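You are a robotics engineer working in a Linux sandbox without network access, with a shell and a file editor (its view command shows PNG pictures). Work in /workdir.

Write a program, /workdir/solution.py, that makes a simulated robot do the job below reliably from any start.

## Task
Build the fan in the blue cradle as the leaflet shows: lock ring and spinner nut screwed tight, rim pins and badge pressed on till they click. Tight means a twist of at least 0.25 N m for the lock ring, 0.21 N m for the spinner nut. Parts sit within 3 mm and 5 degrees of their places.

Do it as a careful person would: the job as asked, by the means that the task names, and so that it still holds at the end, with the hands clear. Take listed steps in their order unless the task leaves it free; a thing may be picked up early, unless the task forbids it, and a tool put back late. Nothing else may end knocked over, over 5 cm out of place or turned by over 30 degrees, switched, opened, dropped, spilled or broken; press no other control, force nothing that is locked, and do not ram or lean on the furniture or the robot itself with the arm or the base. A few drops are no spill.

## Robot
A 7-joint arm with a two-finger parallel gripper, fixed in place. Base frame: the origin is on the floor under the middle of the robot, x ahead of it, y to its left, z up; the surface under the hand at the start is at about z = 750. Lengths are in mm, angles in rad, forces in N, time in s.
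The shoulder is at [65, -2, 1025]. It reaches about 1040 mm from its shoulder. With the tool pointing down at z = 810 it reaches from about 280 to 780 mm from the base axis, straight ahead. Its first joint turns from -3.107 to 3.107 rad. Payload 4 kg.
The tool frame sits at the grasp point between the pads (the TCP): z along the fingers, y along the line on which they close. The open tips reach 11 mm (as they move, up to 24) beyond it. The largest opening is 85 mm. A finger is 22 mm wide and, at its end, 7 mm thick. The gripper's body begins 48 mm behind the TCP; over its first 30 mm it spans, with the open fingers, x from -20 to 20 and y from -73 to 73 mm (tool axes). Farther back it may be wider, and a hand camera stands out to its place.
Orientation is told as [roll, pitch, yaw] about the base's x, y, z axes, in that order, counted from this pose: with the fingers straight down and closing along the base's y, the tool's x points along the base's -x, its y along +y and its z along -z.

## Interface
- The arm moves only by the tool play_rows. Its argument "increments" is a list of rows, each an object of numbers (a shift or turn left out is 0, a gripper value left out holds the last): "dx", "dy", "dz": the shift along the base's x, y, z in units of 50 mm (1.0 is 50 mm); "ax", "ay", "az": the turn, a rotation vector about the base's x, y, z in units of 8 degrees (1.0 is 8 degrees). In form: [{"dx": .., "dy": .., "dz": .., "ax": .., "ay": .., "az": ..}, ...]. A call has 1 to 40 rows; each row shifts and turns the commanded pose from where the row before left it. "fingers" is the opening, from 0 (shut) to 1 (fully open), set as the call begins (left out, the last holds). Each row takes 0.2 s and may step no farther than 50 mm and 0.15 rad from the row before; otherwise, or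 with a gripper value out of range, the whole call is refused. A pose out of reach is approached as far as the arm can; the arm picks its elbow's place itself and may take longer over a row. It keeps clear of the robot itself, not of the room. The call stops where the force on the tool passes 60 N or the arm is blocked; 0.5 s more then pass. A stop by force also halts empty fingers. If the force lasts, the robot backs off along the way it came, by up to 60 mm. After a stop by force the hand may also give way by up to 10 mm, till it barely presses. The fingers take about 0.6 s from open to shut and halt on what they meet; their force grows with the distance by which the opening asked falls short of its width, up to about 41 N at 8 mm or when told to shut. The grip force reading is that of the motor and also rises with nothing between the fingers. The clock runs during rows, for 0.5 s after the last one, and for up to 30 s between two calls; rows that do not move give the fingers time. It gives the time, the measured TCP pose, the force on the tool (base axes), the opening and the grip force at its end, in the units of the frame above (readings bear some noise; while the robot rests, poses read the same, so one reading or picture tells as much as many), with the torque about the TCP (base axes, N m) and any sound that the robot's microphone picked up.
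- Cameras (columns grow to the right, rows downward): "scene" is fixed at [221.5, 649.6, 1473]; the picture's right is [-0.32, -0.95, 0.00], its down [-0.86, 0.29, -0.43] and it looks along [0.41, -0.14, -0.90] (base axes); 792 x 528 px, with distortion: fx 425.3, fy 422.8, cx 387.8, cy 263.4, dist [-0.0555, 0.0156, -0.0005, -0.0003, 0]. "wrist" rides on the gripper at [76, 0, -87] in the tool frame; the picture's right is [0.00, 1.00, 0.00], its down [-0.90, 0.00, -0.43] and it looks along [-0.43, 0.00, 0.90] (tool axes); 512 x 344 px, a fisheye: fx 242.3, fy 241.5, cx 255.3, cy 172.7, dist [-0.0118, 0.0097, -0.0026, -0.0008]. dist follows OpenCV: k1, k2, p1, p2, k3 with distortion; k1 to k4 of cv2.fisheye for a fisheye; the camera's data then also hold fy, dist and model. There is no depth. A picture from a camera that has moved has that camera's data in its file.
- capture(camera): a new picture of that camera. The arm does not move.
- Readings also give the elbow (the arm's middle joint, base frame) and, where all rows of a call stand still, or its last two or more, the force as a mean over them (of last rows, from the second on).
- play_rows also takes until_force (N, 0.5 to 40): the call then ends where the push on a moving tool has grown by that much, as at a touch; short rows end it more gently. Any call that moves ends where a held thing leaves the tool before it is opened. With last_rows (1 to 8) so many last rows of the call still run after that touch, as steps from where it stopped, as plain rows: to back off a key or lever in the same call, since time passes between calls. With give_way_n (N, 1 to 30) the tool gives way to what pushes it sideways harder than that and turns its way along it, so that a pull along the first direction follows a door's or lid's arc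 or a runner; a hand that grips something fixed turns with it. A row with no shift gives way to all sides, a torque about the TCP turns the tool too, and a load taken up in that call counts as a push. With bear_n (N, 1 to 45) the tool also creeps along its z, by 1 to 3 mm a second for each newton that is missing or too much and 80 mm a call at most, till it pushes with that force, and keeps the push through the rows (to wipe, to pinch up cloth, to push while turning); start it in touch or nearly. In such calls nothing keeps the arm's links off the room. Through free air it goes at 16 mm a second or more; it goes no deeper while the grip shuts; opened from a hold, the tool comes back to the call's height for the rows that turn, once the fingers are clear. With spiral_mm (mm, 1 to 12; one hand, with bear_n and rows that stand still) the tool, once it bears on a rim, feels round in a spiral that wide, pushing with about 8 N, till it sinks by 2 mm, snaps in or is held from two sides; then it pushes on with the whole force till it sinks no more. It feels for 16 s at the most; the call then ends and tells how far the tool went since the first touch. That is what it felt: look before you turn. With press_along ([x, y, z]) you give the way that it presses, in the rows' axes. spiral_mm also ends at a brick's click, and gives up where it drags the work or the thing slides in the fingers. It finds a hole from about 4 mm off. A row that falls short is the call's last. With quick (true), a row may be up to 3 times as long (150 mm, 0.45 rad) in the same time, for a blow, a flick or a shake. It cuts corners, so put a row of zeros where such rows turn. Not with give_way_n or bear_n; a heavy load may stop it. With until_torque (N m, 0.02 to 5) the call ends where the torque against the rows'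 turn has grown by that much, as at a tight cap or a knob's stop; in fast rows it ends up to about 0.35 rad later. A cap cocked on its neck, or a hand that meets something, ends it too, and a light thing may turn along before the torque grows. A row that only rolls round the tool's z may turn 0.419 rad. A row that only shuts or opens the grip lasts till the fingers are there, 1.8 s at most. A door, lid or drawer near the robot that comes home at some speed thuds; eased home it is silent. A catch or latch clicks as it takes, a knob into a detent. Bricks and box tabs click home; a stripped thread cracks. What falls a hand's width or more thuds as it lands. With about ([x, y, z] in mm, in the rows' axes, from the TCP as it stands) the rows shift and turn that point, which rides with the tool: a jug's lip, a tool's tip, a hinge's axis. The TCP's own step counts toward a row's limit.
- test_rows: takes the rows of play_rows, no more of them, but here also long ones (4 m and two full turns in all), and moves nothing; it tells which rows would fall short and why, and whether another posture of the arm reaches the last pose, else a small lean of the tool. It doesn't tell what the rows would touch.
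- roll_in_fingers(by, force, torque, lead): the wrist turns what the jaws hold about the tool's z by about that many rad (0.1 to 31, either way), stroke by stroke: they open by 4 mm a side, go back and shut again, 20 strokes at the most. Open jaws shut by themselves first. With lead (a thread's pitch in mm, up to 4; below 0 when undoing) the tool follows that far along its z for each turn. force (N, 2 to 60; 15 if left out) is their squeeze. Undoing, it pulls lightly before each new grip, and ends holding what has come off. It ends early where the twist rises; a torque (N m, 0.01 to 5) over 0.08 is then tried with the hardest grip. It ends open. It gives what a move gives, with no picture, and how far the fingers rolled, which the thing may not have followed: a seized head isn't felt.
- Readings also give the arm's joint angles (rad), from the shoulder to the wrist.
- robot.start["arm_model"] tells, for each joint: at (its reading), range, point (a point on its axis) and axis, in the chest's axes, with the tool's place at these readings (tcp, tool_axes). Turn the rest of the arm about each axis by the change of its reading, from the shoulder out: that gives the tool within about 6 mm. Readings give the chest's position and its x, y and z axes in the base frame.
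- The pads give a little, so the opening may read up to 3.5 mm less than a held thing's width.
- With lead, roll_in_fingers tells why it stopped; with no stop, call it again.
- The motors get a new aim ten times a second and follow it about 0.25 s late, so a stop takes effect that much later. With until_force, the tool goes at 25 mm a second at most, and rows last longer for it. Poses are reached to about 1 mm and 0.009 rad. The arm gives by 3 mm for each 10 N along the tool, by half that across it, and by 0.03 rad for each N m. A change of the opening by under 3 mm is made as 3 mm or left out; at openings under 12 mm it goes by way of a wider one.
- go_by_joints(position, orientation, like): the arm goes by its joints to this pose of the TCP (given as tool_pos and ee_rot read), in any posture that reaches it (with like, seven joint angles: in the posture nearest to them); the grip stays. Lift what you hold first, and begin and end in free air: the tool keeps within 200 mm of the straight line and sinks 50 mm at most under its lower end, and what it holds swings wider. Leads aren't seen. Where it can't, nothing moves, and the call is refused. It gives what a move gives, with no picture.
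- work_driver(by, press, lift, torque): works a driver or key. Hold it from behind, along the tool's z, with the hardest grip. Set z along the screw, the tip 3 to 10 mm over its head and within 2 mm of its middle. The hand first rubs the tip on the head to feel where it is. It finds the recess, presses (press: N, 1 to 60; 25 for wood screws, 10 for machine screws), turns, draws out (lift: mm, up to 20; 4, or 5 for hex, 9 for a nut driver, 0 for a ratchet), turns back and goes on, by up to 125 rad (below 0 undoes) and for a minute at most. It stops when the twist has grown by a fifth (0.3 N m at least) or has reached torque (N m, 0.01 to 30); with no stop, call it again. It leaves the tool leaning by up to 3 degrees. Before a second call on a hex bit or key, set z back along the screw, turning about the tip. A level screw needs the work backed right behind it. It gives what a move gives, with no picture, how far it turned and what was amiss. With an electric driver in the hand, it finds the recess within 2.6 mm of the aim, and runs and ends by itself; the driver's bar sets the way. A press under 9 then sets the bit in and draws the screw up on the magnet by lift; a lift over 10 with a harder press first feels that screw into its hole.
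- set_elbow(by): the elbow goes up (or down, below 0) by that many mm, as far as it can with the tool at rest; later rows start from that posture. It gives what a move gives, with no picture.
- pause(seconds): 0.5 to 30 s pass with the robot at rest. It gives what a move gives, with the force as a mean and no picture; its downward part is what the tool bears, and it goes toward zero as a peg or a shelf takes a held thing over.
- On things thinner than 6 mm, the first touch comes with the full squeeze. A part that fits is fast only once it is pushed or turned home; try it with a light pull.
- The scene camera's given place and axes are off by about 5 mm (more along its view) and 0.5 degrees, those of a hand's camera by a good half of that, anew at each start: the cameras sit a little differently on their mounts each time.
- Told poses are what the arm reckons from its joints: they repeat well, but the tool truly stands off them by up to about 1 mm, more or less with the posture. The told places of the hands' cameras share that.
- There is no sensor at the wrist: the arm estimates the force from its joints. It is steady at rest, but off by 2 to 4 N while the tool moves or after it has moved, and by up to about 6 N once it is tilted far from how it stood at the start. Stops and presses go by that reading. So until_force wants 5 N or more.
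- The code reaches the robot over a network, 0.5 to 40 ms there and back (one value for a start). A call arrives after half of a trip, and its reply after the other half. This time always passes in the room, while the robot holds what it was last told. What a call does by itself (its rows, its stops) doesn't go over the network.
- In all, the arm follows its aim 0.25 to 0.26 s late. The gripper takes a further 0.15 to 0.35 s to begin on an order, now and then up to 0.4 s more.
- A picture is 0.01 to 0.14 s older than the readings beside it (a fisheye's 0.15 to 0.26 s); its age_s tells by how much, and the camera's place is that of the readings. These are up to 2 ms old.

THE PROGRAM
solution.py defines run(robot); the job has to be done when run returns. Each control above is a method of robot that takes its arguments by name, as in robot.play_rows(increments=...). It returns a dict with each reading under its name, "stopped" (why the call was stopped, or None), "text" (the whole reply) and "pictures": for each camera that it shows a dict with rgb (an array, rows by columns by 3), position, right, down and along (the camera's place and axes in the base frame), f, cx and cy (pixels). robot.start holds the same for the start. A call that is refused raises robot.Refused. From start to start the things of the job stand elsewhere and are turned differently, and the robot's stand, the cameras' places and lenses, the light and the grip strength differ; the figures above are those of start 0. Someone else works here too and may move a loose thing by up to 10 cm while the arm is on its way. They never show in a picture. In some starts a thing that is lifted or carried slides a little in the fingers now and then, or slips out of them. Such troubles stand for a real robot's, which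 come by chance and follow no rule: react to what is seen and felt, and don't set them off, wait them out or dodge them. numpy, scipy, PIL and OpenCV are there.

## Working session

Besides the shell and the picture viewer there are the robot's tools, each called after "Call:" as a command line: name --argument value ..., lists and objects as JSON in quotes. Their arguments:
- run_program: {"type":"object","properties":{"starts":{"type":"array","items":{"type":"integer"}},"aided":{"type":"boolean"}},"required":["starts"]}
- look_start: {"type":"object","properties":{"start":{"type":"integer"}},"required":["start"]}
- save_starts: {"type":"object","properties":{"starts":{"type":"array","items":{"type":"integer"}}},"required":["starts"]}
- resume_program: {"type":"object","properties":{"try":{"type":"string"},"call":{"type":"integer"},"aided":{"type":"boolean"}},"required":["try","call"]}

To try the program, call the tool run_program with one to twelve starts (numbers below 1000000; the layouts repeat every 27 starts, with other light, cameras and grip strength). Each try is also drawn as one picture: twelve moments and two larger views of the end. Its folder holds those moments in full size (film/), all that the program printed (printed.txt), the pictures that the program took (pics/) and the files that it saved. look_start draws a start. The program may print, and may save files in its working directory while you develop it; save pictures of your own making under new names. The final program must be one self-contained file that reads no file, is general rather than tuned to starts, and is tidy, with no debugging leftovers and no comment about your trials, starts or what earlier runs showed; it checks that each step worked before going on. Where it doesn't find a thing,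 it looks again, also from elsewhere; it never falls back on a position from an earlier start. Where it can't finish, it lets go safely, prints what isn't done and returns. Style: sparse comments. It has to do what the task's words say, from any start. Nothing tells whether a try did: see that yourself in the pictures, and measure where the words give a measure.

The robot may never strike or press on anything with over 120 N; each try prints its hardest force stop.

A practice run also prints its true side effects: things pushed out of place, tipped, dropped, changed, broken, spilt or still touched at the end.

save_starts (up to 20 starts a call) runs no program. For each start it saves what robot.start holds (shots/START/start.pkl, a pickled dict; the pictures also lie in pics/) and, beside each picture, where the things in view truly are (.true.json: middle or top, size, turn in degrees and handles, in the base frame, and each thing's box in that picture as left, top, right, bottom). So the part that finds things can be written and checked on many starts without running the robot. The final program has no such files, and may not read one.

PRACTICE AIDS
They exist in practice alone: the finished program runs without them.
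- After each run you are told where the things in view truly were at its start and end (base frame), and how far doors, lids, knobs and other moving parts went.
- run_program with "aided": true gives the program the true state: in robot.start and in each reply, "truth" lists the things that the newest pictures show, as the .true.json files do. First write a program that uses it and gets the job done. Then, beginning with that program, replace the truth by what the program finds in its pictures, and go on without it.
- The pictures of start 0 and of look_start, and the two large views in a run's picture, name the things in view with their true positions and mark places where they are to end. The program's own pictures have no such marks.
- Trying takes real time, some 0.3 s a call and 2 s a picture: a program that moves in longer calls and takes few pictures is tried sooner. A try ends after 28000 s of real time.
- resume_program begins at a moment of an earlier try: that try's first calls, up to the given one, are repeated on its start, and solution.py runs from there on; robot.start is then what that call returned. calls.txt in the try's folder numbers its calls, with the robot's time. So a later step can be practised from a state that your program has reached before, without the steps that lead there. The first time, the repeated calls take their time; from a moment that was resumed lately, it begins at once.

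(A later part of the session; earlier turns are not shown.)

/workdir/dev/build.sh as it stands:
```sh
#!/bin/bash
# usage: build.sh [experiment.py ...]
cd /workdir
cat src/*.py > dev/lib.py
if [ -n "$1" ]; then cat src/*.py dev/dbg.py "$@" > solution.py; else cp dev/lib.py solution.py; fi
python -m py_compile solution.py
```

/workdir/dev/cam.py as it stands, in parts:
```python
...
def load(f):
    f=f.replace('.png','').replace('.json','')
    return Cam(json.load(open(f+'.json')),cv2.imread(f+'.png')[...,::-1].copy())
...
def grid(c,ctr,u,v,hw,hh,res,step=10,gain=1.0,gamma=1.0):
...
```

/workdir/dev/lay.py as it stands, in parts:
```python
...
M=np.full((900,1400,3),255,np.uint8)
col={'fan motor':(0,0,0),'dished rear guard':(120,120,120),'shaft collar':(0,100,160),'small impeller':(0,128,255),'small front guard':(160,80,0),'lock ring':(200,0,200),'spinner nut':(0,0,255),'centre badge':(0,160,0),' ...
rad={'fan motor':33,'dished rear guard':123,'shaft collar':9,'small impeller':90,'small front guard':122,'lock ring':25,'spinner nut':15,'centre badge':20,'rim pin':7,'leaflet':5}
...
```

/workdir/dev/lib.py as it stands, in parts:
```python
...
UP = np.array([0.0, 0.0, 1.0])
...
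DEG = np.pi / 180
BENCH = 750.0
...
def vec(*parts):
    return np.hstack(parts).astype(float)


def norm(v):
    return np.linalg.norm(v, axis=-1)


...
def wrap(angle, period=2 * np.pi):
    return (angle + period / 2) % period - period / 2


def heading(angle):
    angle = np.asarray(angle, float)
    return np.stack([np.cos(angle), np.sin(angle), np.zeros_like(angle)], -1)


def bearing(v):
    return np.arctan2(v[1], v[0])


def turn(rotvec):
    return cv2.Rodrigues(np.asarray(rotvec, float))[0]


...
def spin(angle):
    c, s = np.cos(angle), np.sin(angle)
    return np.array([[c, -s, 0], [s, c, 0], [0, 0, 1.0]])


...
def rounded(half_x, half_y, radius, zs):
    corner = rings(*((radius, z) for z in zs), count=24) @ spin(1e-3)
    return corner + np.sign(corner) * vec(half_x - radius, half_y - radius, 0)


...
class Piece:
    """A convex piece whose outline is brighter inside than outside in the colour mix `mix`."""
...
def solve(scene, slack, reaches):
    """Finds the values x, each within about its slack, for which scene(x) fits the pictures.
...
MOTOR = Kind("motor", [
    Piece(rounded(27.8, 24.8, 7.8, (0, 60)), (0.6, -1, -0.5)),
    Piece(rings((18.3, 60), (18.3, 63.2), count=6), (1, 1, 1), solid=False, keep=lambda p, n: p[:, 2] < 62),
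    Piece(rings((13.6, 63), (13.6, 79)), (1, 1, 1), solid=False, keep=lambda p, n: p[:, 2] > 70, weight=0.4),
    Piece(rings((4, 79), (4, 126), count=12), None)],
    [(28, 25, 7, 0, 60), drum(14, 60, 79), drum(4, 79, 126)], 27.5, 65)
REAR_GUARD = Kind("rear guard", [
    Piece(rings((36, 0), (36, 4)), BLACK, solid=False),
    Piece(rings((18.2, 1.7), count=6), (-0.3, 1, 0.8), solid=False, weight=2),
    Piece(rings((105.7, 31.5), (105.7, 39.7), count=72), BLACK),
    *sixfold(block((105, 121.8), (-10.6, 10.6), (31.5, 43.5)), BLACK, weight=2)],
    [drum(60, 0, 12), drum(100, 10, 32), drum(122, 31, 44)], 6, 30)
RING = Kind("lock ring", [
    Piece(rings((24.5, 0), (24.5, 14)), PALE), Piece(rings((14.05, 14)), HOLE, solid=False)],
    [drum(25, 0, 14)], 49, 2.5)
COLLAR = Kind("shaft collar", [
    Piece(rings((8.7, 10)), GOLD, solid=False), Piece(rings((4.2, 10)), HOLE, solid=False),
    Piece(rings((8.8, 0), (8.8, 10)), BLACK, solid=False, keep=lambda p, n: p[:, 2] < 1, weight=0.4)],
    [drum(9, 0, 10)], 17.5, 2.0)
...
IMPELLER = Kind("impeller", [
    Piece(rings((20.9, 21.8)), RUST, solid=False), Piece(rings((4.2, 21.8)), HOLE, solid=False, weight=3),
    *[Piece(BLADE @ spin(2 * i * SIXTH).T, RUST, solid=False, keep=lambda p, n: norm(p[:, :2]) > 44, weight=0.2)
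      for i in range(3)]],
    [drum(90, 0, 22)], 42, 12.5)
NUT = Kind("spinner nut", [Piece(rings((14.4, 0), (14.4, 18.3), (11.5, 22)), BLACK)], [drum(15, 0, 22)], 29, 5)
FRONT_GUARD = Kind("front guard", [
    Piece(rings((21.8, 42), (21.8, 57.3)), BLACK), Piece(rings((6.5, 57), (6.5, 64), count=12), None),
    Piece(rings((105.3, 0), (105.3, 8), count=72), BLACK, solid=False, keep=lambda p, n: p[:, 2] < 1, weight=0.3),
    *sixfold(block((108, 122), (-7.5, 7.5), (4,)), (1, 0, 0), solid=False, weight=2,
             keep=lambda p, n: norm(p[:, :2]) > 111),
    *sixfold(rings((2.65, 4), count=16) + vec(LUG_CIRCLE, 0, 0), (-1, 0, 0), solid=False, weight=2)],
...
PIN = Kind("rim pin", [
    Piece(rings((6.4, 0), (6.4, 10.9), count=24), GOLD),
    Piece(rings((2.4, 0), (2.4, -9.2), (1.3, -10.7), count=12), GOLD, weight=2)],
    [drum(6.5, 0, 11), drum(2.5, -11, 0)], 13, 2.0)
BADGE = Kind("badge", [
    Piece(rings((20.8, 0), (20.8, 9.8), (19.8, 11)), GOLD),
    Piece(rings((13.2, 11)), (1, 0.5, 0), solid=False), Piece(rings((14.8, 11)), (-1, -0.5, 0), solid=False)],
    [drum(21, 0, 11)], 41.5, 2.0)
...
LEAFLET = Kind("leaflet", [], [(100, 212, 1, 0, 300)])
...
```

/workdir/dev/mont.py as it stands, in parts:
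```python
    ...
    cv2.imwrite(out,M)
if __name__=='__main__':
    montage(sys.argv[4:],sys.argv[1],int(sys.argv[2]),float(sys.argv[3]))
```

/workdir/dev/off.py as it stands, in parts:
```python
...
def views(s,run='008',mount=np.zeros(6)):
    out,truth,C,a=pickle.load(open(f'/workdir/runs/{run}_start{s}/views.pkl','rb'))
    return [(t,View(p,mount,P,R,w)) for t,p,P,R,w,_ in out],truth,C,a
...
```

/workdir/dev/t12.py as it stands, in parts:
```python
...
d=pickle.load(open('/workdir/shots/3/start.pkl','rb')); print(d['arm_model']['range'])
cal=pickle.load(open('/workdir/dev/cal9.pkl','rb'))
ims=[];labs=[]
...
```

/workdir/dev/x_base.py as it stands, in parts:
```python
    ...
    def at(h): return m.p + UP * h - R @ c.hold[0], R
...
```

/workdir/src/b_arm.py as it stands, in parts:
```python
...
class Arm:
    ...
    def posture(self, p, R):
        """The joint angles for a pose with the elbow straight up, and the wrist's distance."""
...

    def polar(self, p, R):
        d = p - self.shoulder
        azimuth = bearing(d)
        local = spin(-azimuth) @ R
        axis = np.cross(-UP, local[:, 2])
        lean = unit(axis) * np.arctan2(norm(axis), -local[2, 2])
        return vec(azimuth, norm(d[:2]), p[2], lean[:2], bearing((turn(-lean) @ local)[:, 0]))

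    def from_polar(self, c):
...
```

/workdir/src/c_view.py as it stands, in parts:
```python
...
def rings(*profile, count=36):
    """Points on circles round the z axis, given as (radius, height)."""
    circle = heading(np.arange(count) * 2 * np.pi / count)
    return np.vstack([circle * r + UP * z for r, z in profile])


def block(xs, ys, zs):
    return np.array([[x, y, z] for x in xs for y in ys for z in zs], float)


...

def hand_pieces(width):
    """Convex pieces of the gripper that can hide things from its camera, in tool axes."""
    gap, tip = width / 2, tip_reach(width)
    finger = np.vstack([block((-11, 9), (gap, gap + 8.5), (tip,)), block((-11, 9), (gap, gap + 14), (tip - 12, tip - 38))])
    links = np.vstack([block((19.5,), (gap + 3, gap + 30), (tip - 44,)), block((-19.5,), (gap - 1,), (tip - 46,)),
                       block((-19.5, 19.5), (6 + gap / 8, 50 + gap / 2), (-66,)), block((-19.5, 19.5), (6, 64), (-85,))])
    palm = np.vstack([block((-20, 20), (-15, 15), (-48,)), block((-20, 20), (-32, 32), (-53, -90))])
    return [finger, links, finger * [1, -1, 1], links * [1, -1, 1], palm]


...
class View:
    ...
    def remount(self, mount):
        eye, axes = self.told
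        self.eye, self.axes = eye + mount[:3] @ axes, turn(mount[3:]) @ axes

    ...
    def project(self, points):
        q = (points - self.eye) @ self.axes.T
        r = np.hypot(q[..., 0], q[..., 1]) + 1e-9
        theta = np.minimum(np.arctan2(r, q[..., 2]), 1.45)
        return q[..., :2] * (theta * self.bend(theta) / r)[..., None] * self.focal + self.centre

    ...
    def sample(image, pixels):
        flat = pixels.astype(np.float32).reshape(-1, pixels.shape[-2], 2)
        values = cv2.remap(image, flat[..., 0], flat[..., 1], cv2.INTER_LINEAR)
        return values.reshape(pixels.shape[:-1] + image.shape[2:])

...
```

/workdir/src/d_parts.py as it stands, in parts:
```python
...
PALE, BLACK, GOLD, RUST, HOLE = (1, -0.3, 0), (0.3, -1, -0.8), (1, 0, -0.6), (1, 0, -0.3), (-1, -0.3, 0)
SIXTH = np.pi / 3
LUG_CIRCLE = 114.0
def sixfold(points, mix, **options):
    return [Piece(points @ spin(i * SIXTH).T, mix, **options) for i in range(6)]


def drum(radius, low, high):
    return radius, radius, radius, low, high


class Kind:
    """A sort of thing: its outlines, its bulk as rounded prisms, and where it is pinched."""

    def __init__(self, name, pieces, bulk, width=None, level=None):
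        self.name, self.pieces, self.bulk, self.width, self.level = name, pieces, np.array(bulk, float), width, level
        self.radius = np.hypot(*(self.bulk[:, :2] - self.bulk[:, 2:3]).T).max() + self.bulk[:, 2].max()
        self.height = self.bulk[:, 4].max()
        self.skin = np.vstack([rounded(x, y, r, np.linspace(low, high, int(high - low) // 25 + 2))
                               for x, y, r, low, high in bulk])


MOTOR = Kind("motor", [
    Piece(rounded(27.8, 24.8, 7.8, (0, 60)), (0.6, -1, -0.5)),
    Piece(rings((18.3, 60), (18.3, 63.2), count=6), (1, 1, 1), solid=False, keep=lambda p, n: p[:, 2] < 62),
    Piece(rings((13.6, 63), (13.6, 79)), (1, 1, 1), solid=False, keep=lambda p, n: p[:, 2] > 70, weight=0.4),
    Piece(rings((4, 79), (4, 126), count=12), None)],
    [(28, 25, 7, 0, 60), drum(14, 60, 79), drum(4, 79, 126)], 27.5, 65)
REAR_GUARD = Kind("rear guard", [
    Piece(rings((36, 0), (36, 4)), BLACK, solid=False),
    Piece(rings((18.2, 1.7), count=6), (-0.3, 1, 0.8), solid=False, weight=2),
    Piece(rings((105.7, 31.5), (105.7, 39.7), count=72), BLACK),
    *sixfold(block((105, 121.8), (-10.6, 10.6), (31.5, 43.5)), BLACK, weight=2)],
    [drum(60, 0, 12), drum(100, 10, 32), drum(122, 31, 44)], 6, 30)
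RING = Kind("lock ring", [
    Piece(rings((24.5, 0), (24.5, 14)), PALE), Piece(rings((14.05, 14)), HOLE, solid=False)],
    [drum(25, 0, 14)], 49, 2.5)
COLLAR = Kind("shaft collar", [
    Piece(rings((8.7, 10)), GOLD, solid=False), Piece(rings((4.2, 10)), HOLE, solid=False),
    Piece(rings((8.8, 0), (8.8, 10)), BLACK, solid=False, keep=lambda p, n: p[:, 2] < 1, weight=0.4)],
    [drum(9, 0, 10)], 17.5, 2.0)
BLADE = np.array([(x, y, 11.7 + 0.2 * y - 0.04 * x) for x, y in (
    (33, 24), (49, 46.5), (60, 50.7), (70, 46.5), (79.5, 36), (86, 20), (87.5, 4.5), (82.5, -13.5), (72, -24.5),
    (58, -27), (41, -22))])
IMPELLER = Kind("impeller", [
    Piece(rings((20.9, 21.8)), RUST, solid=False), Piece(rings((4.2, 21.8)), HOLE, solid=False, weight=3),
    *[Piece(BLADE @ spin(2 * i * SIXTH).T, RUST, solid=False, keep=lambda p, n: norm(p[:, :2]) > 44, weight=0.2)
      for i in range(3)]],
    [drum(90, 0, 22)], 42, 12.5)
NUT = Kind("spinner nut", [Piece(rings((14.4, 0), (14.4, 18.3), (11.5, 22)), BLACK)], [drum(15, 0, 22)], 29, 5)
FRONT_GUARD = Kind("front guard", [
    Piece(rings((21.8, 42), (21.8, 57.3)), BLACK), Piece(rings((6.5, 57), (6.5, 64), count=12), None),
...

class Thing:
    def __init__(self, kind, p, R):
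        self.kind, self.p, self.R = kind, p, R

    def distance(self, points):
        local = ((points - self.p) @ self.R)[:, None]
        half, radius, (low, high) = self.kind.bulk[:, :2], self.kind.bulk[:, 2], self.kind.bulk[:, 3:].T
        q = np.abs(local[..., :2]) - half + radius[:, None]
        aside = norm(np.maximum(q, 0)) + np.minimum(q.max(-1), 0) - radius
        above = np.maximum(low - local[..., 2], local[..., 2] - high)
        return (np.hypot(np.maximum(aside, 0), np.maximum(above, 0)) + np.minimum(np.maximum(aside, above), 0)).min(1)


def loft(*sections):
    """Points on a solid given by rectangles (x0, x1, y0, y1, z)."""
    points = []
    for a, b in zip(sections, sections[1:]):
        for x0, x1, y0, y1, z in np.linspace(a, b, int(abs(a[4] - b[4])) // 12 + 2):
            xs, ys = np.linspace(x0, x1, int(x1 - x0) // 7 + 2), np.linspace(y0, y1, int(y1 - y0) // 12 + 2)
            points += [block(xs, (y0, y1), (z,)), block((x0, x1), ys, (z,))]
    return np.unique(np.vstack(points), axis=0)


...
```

```bash
cd /workdir && python - <<'E'
s=open('src/c_view.py').read()
s=s.replace('''def hand_pieces(width):''','''def disc(inner, outer, z):
    return rings(*((r, z) for r in np.linspace(inner, outer, int(outer - inner) // 2 + 2)), count=int(outer * 3) + 6)


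def patch(xs, ys, z):
    return block(*(np.linspace(*ends, int(ends[1] - ends[0]) // 2 + 2) for ends in (xs, ys)), (z,))


def around(points, count):
    return np.vstack([points @ spin(2 * np.pi * i / count) for i in range(count)])


def hand_pieces(width):''')
s+='''

class Chart:
    """A patch of the bench as the pictures show it, to be searched for things."""

    def __init__(self, views, centre, yaw, half, pitch=2.0):
        self.views, self.yaw, self.pitch = views, yaw, pitch
        xs, ys = (np.arange(-h, h + 1, pitch) for h in half)
        self.grid = vec(centre[:2], BENCH) + np.stack(np.meshgrid(xs, ys, [0], indexing="ij"), -1)[:, :, 0] @ spin(yaw).T
        self.layers = {}

    def layer(self, colour, z):
        if (colour, z) not in self.layers:
            total, seen = 0, 1e-3
            for view in self.views:
                pixels = view.project(self.grid + UP * z)
                weight = view.sample(view.clear, pixels) * (400 / norm(self.grid - view.eye)) ** 2
                total, seen = total + weight * view.sample(view.colour(colour), pixels), seen + weight
            self.layers[colour, z] = np.float32(total / seen)
        return self.layers[colour, z]

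    def match(self, marks, yaw):
        """How well each place fits the marks: (colour, points, whether they have that colour)."""
        score = 1.0
        for colour, points, wanted in marks:
            cells = np.round((points @ spin(yaw - self.yaw).T)[:, :2] / self.pitch).astype(int)
            size = np.abs(cells).max()
            kernel = np.zeros((2 * size + 1,) * 2, np.float32)
            np.add.at(kernel, tuple((cells + size).T), 1 / len(cells))
            share = cv2.filter2D(self.layer(colour, points[0, 2]), -1, kernel, borderType=cv2.BORDER_CONSTANT)
            score = score * (share if wanted else 1 - share)
        return score

    def peaks(self, marks, yaws, apart, count):
        """The best matches, as (score, place, yaw)."""
        best, which = 0, 0
        for yaw in yaws:
            score = self.match(marks, yaw)
            best, which = np.maximum(best, score), np.where(score > best, yaw, which)
        found = []
        while len(found) < count and best.max() > 0.04:
            cell = np.unravel_index(best.argmax(), best.shape)
            found.append((float(best[cell]), self.grid[cell], which[cell]))
            best[norm(self.grid - self.grid[cell]) < apart] = 0
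        return found
'''
open('src/c_view.py','w').write(s)
E
dev/build.sh; cat > dev/marks.py <<'E'
from off import *
M={
 MOTOR:([("dark",around(np.vstack([patch((21,26),(-18,18),60),patch((-20,20),(20,23),60)]),2),1),("white",disc(7,12,75),1),("dark",around(np.vstack([patch((31,35),(-20,20),5),patch((-20,20),(28,32),5)]),2),0)][:2],180,15),
 REAR_GUARD:([("dark",disc(101,105,36),1),("dark",disc(22,34,4),1),("dark",around(patch((108,120),(-8,8),40),6),1),("dark",disc(0,12,4),0)],60,4),
 FRONT_GUARD:([("dark",disc(101,105,4),1),("dark",disc(9,19,57),1),("bench",around(patch((109,120),(-5,5),4),6),0)],60,4),
 RING:([("white",disc(16,22,14),1),("white",disc(33,39,7),0),("white",disc(0,4,14),0)],1,1),
 COLLAR:([("yellow",disc(5,8,10),1),("yellow",disc(13,18,7),0)],1,1),
 IMPELLER:([("orange",disc(8,19,22),1),("orange",around(patch((50,78),(-12,28),12),3),1),("orange",around(patch((50,78),(-6,6),12)@spin(-68*DEG),3),0)],120,5),
 NUT:([("dark",disc(0,11,14),1),("dark",disc(22,28,7),0)],1,1),
 BADGE:([("yellow",disc(0,18,11),1),("yellow",disc(26,32,7),0)],1,1),
 PIN:([("yellow",disc(0,5,7),1),("yellow",disc(19,24,7),0)],1,1),
}
CR=[("blue",around(np.vstack([patch((29,35),(-36,36),36),patch((-33,33),(32,38),36)]),2),1),("blue",patch((-181,-159),(-95,95),16),1),("white",around(patch((-50,50),(50,60),10),2),1)]
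LF=[("white",patch((4,14),(-200,200),10),1),("bench",patch((-20,-8),(-200,200),0),1),("bench",np.vstack([patch((0,16),(230,250),0),patch((0,16),(-250,-230),0)]),1)]
TRUE = {'fan motor': MOTOR, 'dished rear guard': REAR_GUARD, 'shaft collar': COLLAR, 'small impeller': IMPELLER, 'small front guard': FRONT_GUARD,
        'lock ring': RING, 'spinner nut': NUT, 'centre badge': BADGE, 'rim pin': PIN, 'leaflet': LEAFLET}
if __name__=='__main__':
  import time
  cal=pickle.load(open('/workdir/dev/cal9.pkl','rb'))
  for s in cal:
    vs,truth,C,a=views(s,'009'); t0=time.time()
    ch=Chart([v for t,v in vs if t=='sweep'],vec(480,250),0,(400,500),5)
    pk=ch.peaks(CR,np.arange(-90,91,4)*DEG,60,2); _,C,a=cal[s]
    print(s,'cradle',[(round(x[0],2),(x[1]-C)[:2].round().tolist(),round((x[2]-a)/DEG)) for x in pk],end=' ')
    for t,v in vs: v.remount(cal[s][0])
    use=[v for t,v in vs if t in('over','cal')]
    ch=Chart([v for t,v in vs if t in('over',)],C+60*heading(a),a,(330,600),5)
    pk=ch.peaks(LF,a+np.arange(-40,41,3)*DEG,100,2)
    print('leaf',[(round(x[0],2),((x[1]-C)@spin(a))[:2].round().tolist(),round((x[2]-a)/DEG)) for x in pk],[(((vec(t['centre'])-C)@spin(a))[:2].round().tolist(),round(t['yaw']+90-a/DEG)) for t in truth if t['name']=='leaflet'])
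    ch=Chart(use,C+60*heading(a),a,(330,600),2.5); out=''
    for k,(m,per,st) in M.items():
        tr=[t for t in truth if TRUE[t['name']] is k]
        pk=ch.peaks(m,np.arange(0,per,st)*DEG,max(12,k.radius),len(tr)+(3 if k in(PIN,COLLAR) else 1))
        out+=' '+k.name.split()[0][:4]+':'
        for sc,p,y in pk:
            near=min(truth,key=lambda t:norm(vec(t['centre'][:2])-p[:2])); d=norm(vec(near['centre'][:2])-p[:2])
            ok=TRUE[near['name']] is k and d<12
            out+=f"{sc*100:.0f}"+((f"({wrap(y/DEG-near['yaw'],per):.0f})" if per>1 else '') if ok else '!'+(near['name'].split()[-1][:3] if d<30 else ''))+','
    print(out,round(time.time()-t0))
E
cd dev && python marks.py
```

```text
0 cradle [(0.72, [-1.0, 0.0], 1), (0.07, [-46.0, 40.0], 5)] leaf [(0.94, [210.0, -185.0], -1), (0.62, [210.0, -285.0], 2)] []
 moto:77(6),49!, rear:74(0), fron:67(0),10!, lock:94,39!, shaf:77,69!pin,69!pin,69!pin, impe:99(4),18!, spin:98,87!, badg:98,50!, rim:100,100,99,99,99,98,78!col,74!,70!, 3
3 cradle [(0.25, [-0.0, 0.0], -2)] leaf [(0.92, [220.0, -120.0], 5), (0.6, [230.0, -220.0], 8)] [([318.0, -114.0], 5)]
 moto:77(6),39!, rear:76(-2), fron:81(-1),17!, lock:88,42!, shaf:81,73!pin,69!pin,68!pin, impe:99(5),18!, spin:97,78!, badg:94,57!, rim:99,99,99,99,99,98,88!col,75!,71!, 3
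8 cradle [(0.51, [4.0, 0.0], 1), (0.04, [49.0, -45.0], -3)] leaf [(0.91, [195.0, -100.0], -1), (0.49, [195.0, -250.0], 2)] []
 moto:80(-10),45!, rear:78(-2), fron:72(-1),18!, lock:99,36!, shaf:72!pin,69!pin,69!pin,68!pin, impe:99(0),17!, spin:99,78!, badg:90,54!bad, rim:99,99,99,99,98,98,89!col,61!bad,61, 3
10 cradle [(0.69, [-1.0, -1.0], 1), (0.08, [-51.0, 44.0], 5)] leaf [(0.88, [195.0, -145.0], -1), (0.6, [200.0, -245.0], 2)] []
 moto:80(1),44!, rear:83(1), fron:77(0),12!, lock:92,38!, shaf:83,73!pin,73!pin,73!pin, impe:99(5),14!, spin:90,78!, badg:97,50!bad, rim:99,99,99,99,98,96,77!col,63!,62, 3
14 cradle [] leaf [(0.89, [220.0, -150.0], -1), (0.57, [220.0, -260.0], 2)] [([322.0, -152.0], -2)]
 moto:87(-2),46!, rear:83(2),7!, fron:76(0),22!, lock:98,38!, shaf:79,75!pin,70!pin,70!pin, impe:99(5),14!, spin:93,73!, badg:93,53!bad, rim:99,99,99,98,98,97,79!col,69!,64, 3
21 cradle [(0.55, [-0.0, 4.0], 1)] leaf [(0.91, [220.0, -145.0], 2), (0.63, [230.0, -245.0], 8)] []
 moto:74(-4),52!, rear:79(-1),5!, fron:76(-1),18!, lock:98,41!, shaf:71!pin,69!pin,68!,68!pin, impe:99(6),12!, spin:98,85!, badg:92,52!, rim:99,99,99,99,95,93,83!col,82!,61!bad, 3
25 cradle [(0.37, [-1.0, 2.0], 1)] leaf [(0.86, [145.0, -100.0], -4), (0.6, [140.0, -220.0], -1)] []
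 moto:83(-1),60!, rear:75(1),4!, fron:78(2),17!, lock:97,51!, shaf:73!pin,71!pin,70!pin,70!pin, impe:98!imp,18!, spin:96,84!, badg:97,56!, rim:99,99,99,99,98,98,67!col,66!,66, 3
26 cradle [(0.43, [0.0, 5.0], -2), (0.04, [0.0, 65.0], 2)] leaf [(0.95, [240.0, -85.0], 2), (0.62, [245.0, -185.0], 5)] [([342.0, -89.0], 2)]
 moto:86(9),79!, rear:67(-2),7!, fron:68(1),19!, lock:98,40!, shaf:69!pin,68!pin,66!pin,65!pin, impe:99(2),11!, spin:96,83!, badg:94,55!bad, rim:99,99,99,98,97,96,87!col,63!bad,62!bad, 3
```

```bash
cd /workdir && python - <<'E'
s=open('src/d_parts.py').read()
a=s.index('class Kind:'); b=s.index('class Thing:')
s=s[:a]+'''class Kind:
    """A sort of thing.

    pieces: its outlines; bulk: rounded prisms that hold it; marks: its colours as seen from above;
    period: the turn after which it looks the same, if it is not round; pinch: width, height and opening.
    """

    def __init__(self, name, pieces, bulk, marks=(), period=0, pinch=(0, 0, 0)):
        self.name, self.pieces, self.bulk, self.marks = name, pieces, np.array(bulk, float), marks
        self.turns = np.arange(0, max(period, 1), 4) * DEG
        self.width, self.level, self.opening = pinch
        self.radius = np.hypot(*(self.bulk[:, :2] - self.bulk[:, 2:3]).T).max() + self.bulk[:, 2].max()
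        self.height = self.bulk[:, 4].max()
        self.middle = self.bulk[0, 3:].mean()
        self.skin = np.vstack([rounded(x, y, r, np.linspace(low, high, int(high - low) // 25 + 2))
                               for x, y, r, low, high in bulk])


MOTOR = Kind(
    "motor",
    [Piece(rounded(27.8, 24.8, 7.8, (0, 60)), (0.6, -1, -0.5)),
     Piece(rings((18.3, 60), (18.3, 63.2), count=6), (1, 1, 1), solid=False, keep=lambda p, n: p[:, 2] < 62),
     Piece(rings((13.6, 63), (13.6, 79)), (1, 1, 1), solid=False, keep=lambda p, n: p[:, 2] > 70, weight=0.4),
     Piece(rings((4, 79), (4, 126), count=12), None)],
    [(28, 25, 7, 0, 60), drum(14, 60, 79), drum(4, 79, 126)],
    [("dark", around(np.vstack([patch((21, 26), (-18, 18), 60), patch((-20, 20), (20, 23), 60)]), 2), True),
     ("white", disc(7, 12, 75), True)], 180, (27.5, 65, 50))
REAR_GUARD = Kind(
    "rear guard",
    [Piece(rings((36, 0), (36, 4)), BLACK, solid=False),
     Piece(rings((18.2, 1.7), count=6), (-0.3, 1, 0.8), solid=False, weight=2),
     Piece(rings((105.7, 31.5), (105.7, 39.7), count=72), BLACK),
     *sixfold(block((105, 121.8), (-10.6, 10.6), (31.5, 43.5)), BLACK, weight=2)],
    [drum(60, 0, 12), drum(100, 10, 32), drum(122, 31, 44)],
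    [("dark", disc(101, 105, 36), True), ("dark", disc(22, 34, 4), True), ("dark", disc(0, 12, 4), False),
     ("dark", around(patch((108, 120), (-8, 8), 40), 6), True)], 60, (6, 30, 26))
RING = Kind(
    "lock ring",
    [Piece(rings((24.5, 0), (24.5, 14)), PALE), Piece(rings((14.05, 14)), HOLE, solid=False)],
    [drum(25, 0, 14)],
    [("white", disc(16, 22, 14), True), ("white", disc(33, 39, 7), False), ("white", disc(0, 4, 14), False)],
    pinch=(49, 2.5, 66))
COLLAR = Kind(
    "shaft collar",
    [Piece(rings((8.7, 10)), GOLD, solid=False), Piece(rings((4.2, 10)), HOLE, solid=False),
     Piece(rings((8.8, 0), (8.8, 10)), BLACK, solid=False, keep=lambda p, n: p[:, 2] < 1, weight=0.4)],
    [drum(9, 0, 10)],
    [("yellow", disc(5, 8, 10), True), ("yellow", disc(13, 18, 7), False)], pinch=(17.5, 2, 30))
BLADE = np.array([(x, y, 11.7 + 0.2 * y - 0.04 * x) for x, y in (
    (33, 24), (49, 46.5), (60, 50.7), (70, 46.5), (79.5, 36), (86, 20), (87.5, 4.5), (82.5, -13.5), (72, -24.5),
    (58, -27), (41, -22))])
IMPELLER = Kind(
    "impeller",
    [Piece(rings((20.9, 21.8)), RUST, solid=False), Piece(rings((4.2, 21.8)), HOLE, solid=False, weight=3),
     *[Piece(BLADE @ spin(2 * i * SIXTH).T, RUST, solid=False, keep=lambda p, n: norm(p[:, :2]) > 44, weight=0.2)
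       for i in range(3)]],
    [drum(90, 0, 22)],
    [("orange", disc(8, 19, 22), True), ("orange", around(patch((50, 78), (-16, 38), 12), 3), True),
     ("orange", around(patch((50, 78), (-9, 9), 12) @ spin(-71 * DEG), 3), False)], 120, (41.5, 12.5, 50))
NUT = Kind(
    "spinner nut", [Piece(rings((14.4, 0), (14.4, 18.3), (11.5, 22)), BLACK)], [drum(15, 0, 22)],
    [("dark", disc(0, 11, 14), True), ("dark", disc(22, 28, 7), False)], pinch=(29.5, 5, 44))
FRONT_GUARD = Kind(
    "front guard",
    [Piece(rings((21.8, 42), (21.8, 57.3)), BLACK), Piece(rings((6.5, 57), (6.5, 64), count=12), None),
     Piece(rings((105.3, 0), (105.3, 8), count=72), BLACK, solid=False, keep=lambda p, n: p[:, 2] < 1, weight=0.3),
     *sixfold(block((108, 122), (-7.5, 7.5), (4,)), (1, 0, 0), solid=False, weight=2,
              keep=lambda p, n: norm(p[:, :2]) > 111),
     *sixfold(rings((2.65, 4), count=16) + vec(LUG_CIRCLE, 0, 0), (-1, 0, 0), solid=False, weight=2)],
    [drum(122, 0, 4), drum(105.5, 0, 20), drum(92, 20, 36), drum(66, 36, 44), drum(22, 42, 64)],
    [("dark", disc(101, 105, 4), True), ("dark", disc(9, 19, 57), True),
     ("bench", around(patch((109, 120), (-5, 5), 4), 6), False)], 60, (43.5, 46, 64))
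PIN = Kind(
    "rim pin",
    [Piece(rings((6.4, 0), (6.4, 10.9), count=24), GOLD),
     Piece(rings((2.4, 0), (2.4, -9.2), (1.3, -10.7), count=12), GOLD, weight=2)],
    [drum(6.5, 0, 11), drum(2.5, -11, 0)],
    [("yellow", disc(0, 5, 7), True), ("yellow", disc(19, 24, 7), False)], pinch=(13, 4, 22))
BADGE = Kind(
    "badge",
    [Piece(rings((20.8, 0), (20.8, 9.8), (19.8, 11)), GOLD),
     Piece(rings((13.2, 11)), (1, 0.5, 0), solid=False), Piece(rings((14.8, 11)), (-1, -0.5, 0), solid=False)],
    [drum(21, 0, 11)],
    [("yellow", disc(0, 18, 11), True), ("yellow", disc(26, 32, 7), False)], pinch=(41.5, 2, 58))
PARTS = {IMPELLER: 1, REAR_GUARD: 1, FRONT_GUARD: 1, MOTOR: 1, BADGE: 1, RING: 1, NUT: 1, COLLAR: 1, PIN: 6}

RACK_AT = vec(-170, 0, 0)
RACK_HOLES = [vec(0, 34 * (i - 2.5), 16) for i in range(6)]
RACK = Kind(
    "rack",
    [Piece(rounded(15.15, 100.1, 5, (16,)), (0, -0.5, 1), solid=False),
     *[Piece(rings((2.4, 0), count=16) + hole, (0, 0, -1), solid=False, weight=3) for hole in RACK_HOLES]],
    [(15.2, 100.2, 5, 0, 16)])
CRADLE = Kind(
    "cradle",
    [Piece(block((-37.35, 37.35), (-40.35, 40.35), (10, 36)), (-1, 0, 1)),
     Piece(rounded(60, 65, 10.7, (0, 10)), PALE, solid=False, keep=lambda p, n: p[:, 2] > 5)],
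    [(60, 65, 10, 0, 10), (55, 60, 6, 10, 14), (37.5, 40.5, 1, 10, 36)],
    [("blue", around(np.vstack([patch((29, 35), (-36, 36), 36), patch((-33, 33), (32, 38), 36)]), 2), True),
     ("blue", patch((-11, 11), (-95, 95), 16) + RACK_AT, True), ("white", around(patch((-50, 50), (50, 60), 10), 2), True)],
    360)
LEAFLET = Kind(
    "leaflet", [], [(100, 215, 1, 0, 300)],
    [("white", patch((4, 14), (-200, 200), 10), True), ("bench", patch((-20, -8), (-200, 200), 0), True),
     ("bench", np.vstack([patch((0, 16), (230, 250), 0), patch((0, 16), (-250, -230), 0)]), True)])
FAN = Kind("fan", [], [drum(60, 0, 82), drum(124, 80, 130), drum(92, 130, 146), drum(66, 146, 180)])


'''+s[b:]
s=s.replace('''        self.kind, self.p, self.R = kind, p, R

    def distance''','''        self.kind, self.p, self.R = kind, p, R
        self.loose = kind in PARTS

    @property
    def middle(self):
        return self.p + self.kind.middle * self.R[:, 2]

    @property
    def yaw(self):
        return bearing(self.R[:, 1]) - np.pi / 2

    @property
    def tilt(self):
        return np.arccos(np.clip(self.R[2, 2], -1, 1))

    def distance''')
s=s.replace('''def loft(*sections):''','''def resting(kind, spot, yaw, tilt=0.0):
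    """The pose of a thing on the bench with its middle over `spot` and its foot tipped toward `yaw`."""
    R = spin(yaw) @ turn([0, -tilt, 0])
    return vec((spot - kind.middle * R[:, 2])[:2], BENCH - (kind.skin @ R[2]).min()), R


def fit_resting(views, kind, spot, yaw, tilt=0.0):
    """Fits a thing that lies on the bench; gives the fit's quality and the thing."""
    def pose(x):
        return resting(kind, spot + vec(x[:2], 0), yaw + x[2], tilt + x[3])

    askew = abs(wrap(tilt, np.pi / 2)) > 0.02
    slack = [4, 4, 0.2 * (len(kind.turns) > 1 or np.sin(tilt) > 0.02), 0.12 * askew]
    x, quality = solve(lambda x: [(view, kind.pieces, *pose(x)) for view in views], slack, (6, 4, 3, 2, 2))
    return quality - 0.06 * askew, Thing(kind, *pose(x))


def recognise(views, kind, spot, yaw):
    """The best of the ways in which a thing may lie at a spot."""
    def best(stances):
        return max((fit_resting(views, kind, spot, *stance) for stance in stances), key=lambda found: found[0])

    if kind is PIN:
        yaw = best([(a * DEG, np.pi / 2) for a in range(0, 360, 30)])[1].yaw
        return best([(yaw, 90 * DEG), (yaw, 115 * DEG), (yaw + 0.3, 115 * DEG), (yaw - 0.3, 115 * DEG), (yaw, np.pi)])
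    return best([(yaw + a * DEG,) for a in ((-12, 0, 12, 78, 90, 102) if kind is MOTOR else (0,))])


def loft(*sections):''')
open('src/d_parts.py','w').write(s)

s=open('src/b_arm.py').read()
s=s.replace('''        return vec(azimuth, norm(d[:2]), p[2], lean[:2], bearing((turn(-lean) @ local)[:, 0]))
''','''        roll = self.posture(p, R)[0][6] if roll is None else roll
        return vec(azimuth, norm(d[:2]), p[2], lean[:2], roll + wrap(bearing((turn(-lean) @ local)[:, 0]) - roll))
''').replace('def polar(self, p, R):','def polar(self, p, R, roll=None):')
open('src/b_arm.py','w').write(s)
E
dev/build.sh; cat > dev/t14.py <<'E'
from marks import *
import time
cal=pickle.load(open('/workdir/dev/cal9.pkl','rb'))
for s in cal:
    vs,truth,C,a=views(s,'009',cal[s][0]); _,C,a=cal[s]; t0=time.time()
    use=[v for t,v in vs if t in('over','cal')]
    ch=Chart(use,C+60*heading(a),a,(330,600),2.5); out=''
    for k,n in PARTS.items():
        pk=ch.peaks(k.marks,k.turns,max(12,k.radius),8 if k in(PIN,COLLAR) else 2)
        out+=' '+k.name.split()[0][:4]+':'
        for sc,p,y in pk:
            if sc<.3: continue
            near=min(truth,key=lambda t:norm(vec(t['centre'][:2])-p[:2])); d=norm(vec(near['centre'][:2])-p[:2])
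            ok=TRUE[near['name']] is k and d<12
            seen=[v for v in use if v.sample(v.clear,v.project(p[None]+UP*k.middle)[None])[0,0]>.9]
            seen=sorted(seen,key=lambda v:norm(v.eye-p))[:4]
            if not seen: continue
            q,th=recognise(seen,k,p,y)
            per=len(k.turns)*4 if k is not PIN else 360
            out+=f"{q*100:.0f}"+((f"({wrap(th.yaw/DEG-near['yaw'],per):.0f}"+(f"t{th.tilt/DEG:.0f}/{near['tilt']}" if k is PIN and (near['tilt']!=90 or abs(th.tilt/DEG-90)>1) else '')+")" if per>4 else '') if ok else '!'+(near['name'].split()[-1][:3] if d<30 else ''))+','
    print(s,out,round(time.time()-t0))
E
cd dev && python t14.py
```

```text
0  impe:89(0), rear:86(-0), fron:91(0), moto:82(0),5!, badg:73,22!, lock:91,2!, spin:100,38!, shaf:99,27!pin,26!pin,33!pin,26!pin,24!pin,22!pin,25!, rim:92(-1),91(-0),94(-0),92(1t94/90),90(1),94(0),38!col,76!, 7
3  impe:85(0), rear:81(-0), fron:90(0), moto:85(-0),16!, badg:78,25!, lock:84,13!, spin:100,34!, shaf:92,45!pin,25!pin,33!pin,26!pin,28!pin,28!pin,23!, rim:89(-2),88(-0),95(-1),94(-1),98(-0),93(-0),50!col,55!, 6
8  impe:86(-0), rear:86(-0), fron:91(-0), moto:90(0),6!, badg:68,18!bad, lock:86,23!, spin:98,1!, shaf:35!pin,44!pin,24!pin,27!pin,37!pin,24!pin,93,22!bad, rim:99(-0),87(-1),95(1),93(-0),96(2),82(0),66!col,45!bad, 6
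10  impe:89(-0), rear:81(-0), fron:96(-0), moto:84(-1),6!, badg:77,9!bad, lock:84,14!, spin:100,9!, shaf:99,31!pin,34!pin,24!pin,23!pin,23!pin,37!pin,24!, rim:92(1),98(-0),88(0),85(-1),93(1),51(-111t180/180),45!col,32!, 6
14  impe:88(0), rear:86(0), fron:90(0), moto:87(2),15!, badg:74,10!bad, lock:95,13!, spin:100,31!, shaf:99,41!pin,38!pin,30!pin,32!pin,33!pin,27!pin,33!, rim:91(1),93(0),99(0),94(0),95(-1),88(11t115/90),42!col,82!, 6
21  impe:85(-0), rear:82(-0), fron:85(-0), moto:66(-0),3!, badg:56,22!, lock:95,11!, spin:99,51!, shaf:37!pin,32!pin,22!,26!pin,21!pin,30!pin,26!pin,88, rim:93(1),86(0),83(-0),89(-1),76(152t128/121),86(-1),58!col,66!, 6
25  impe:68(-0), rear:79(-0), fron:88(0), moto:70(-0),20!, badg:85,21!, lock:85,12!, spin:98,48!, shaf:31!pin,36!pin,37!pin,27!pin,24!pin,24!pin,80,9!, rim:94(-0),91(-1),94(0),92(1),91(1),93(-0),0!,46(-178), 6
26  impe:91(-0), rear:89(-0), fron:88(0), moto:85(1),11!, badg:52,12!bad, lock:81,15!, spin:100,2!, shaf:37!pin,30!pin,35!pin,28!pin,27!pin,26!pin,98,23!bad, rim:88(0),98(0),94(0),99(-1),99(0),83(146t120/117),45!col,36!bad, 6
```

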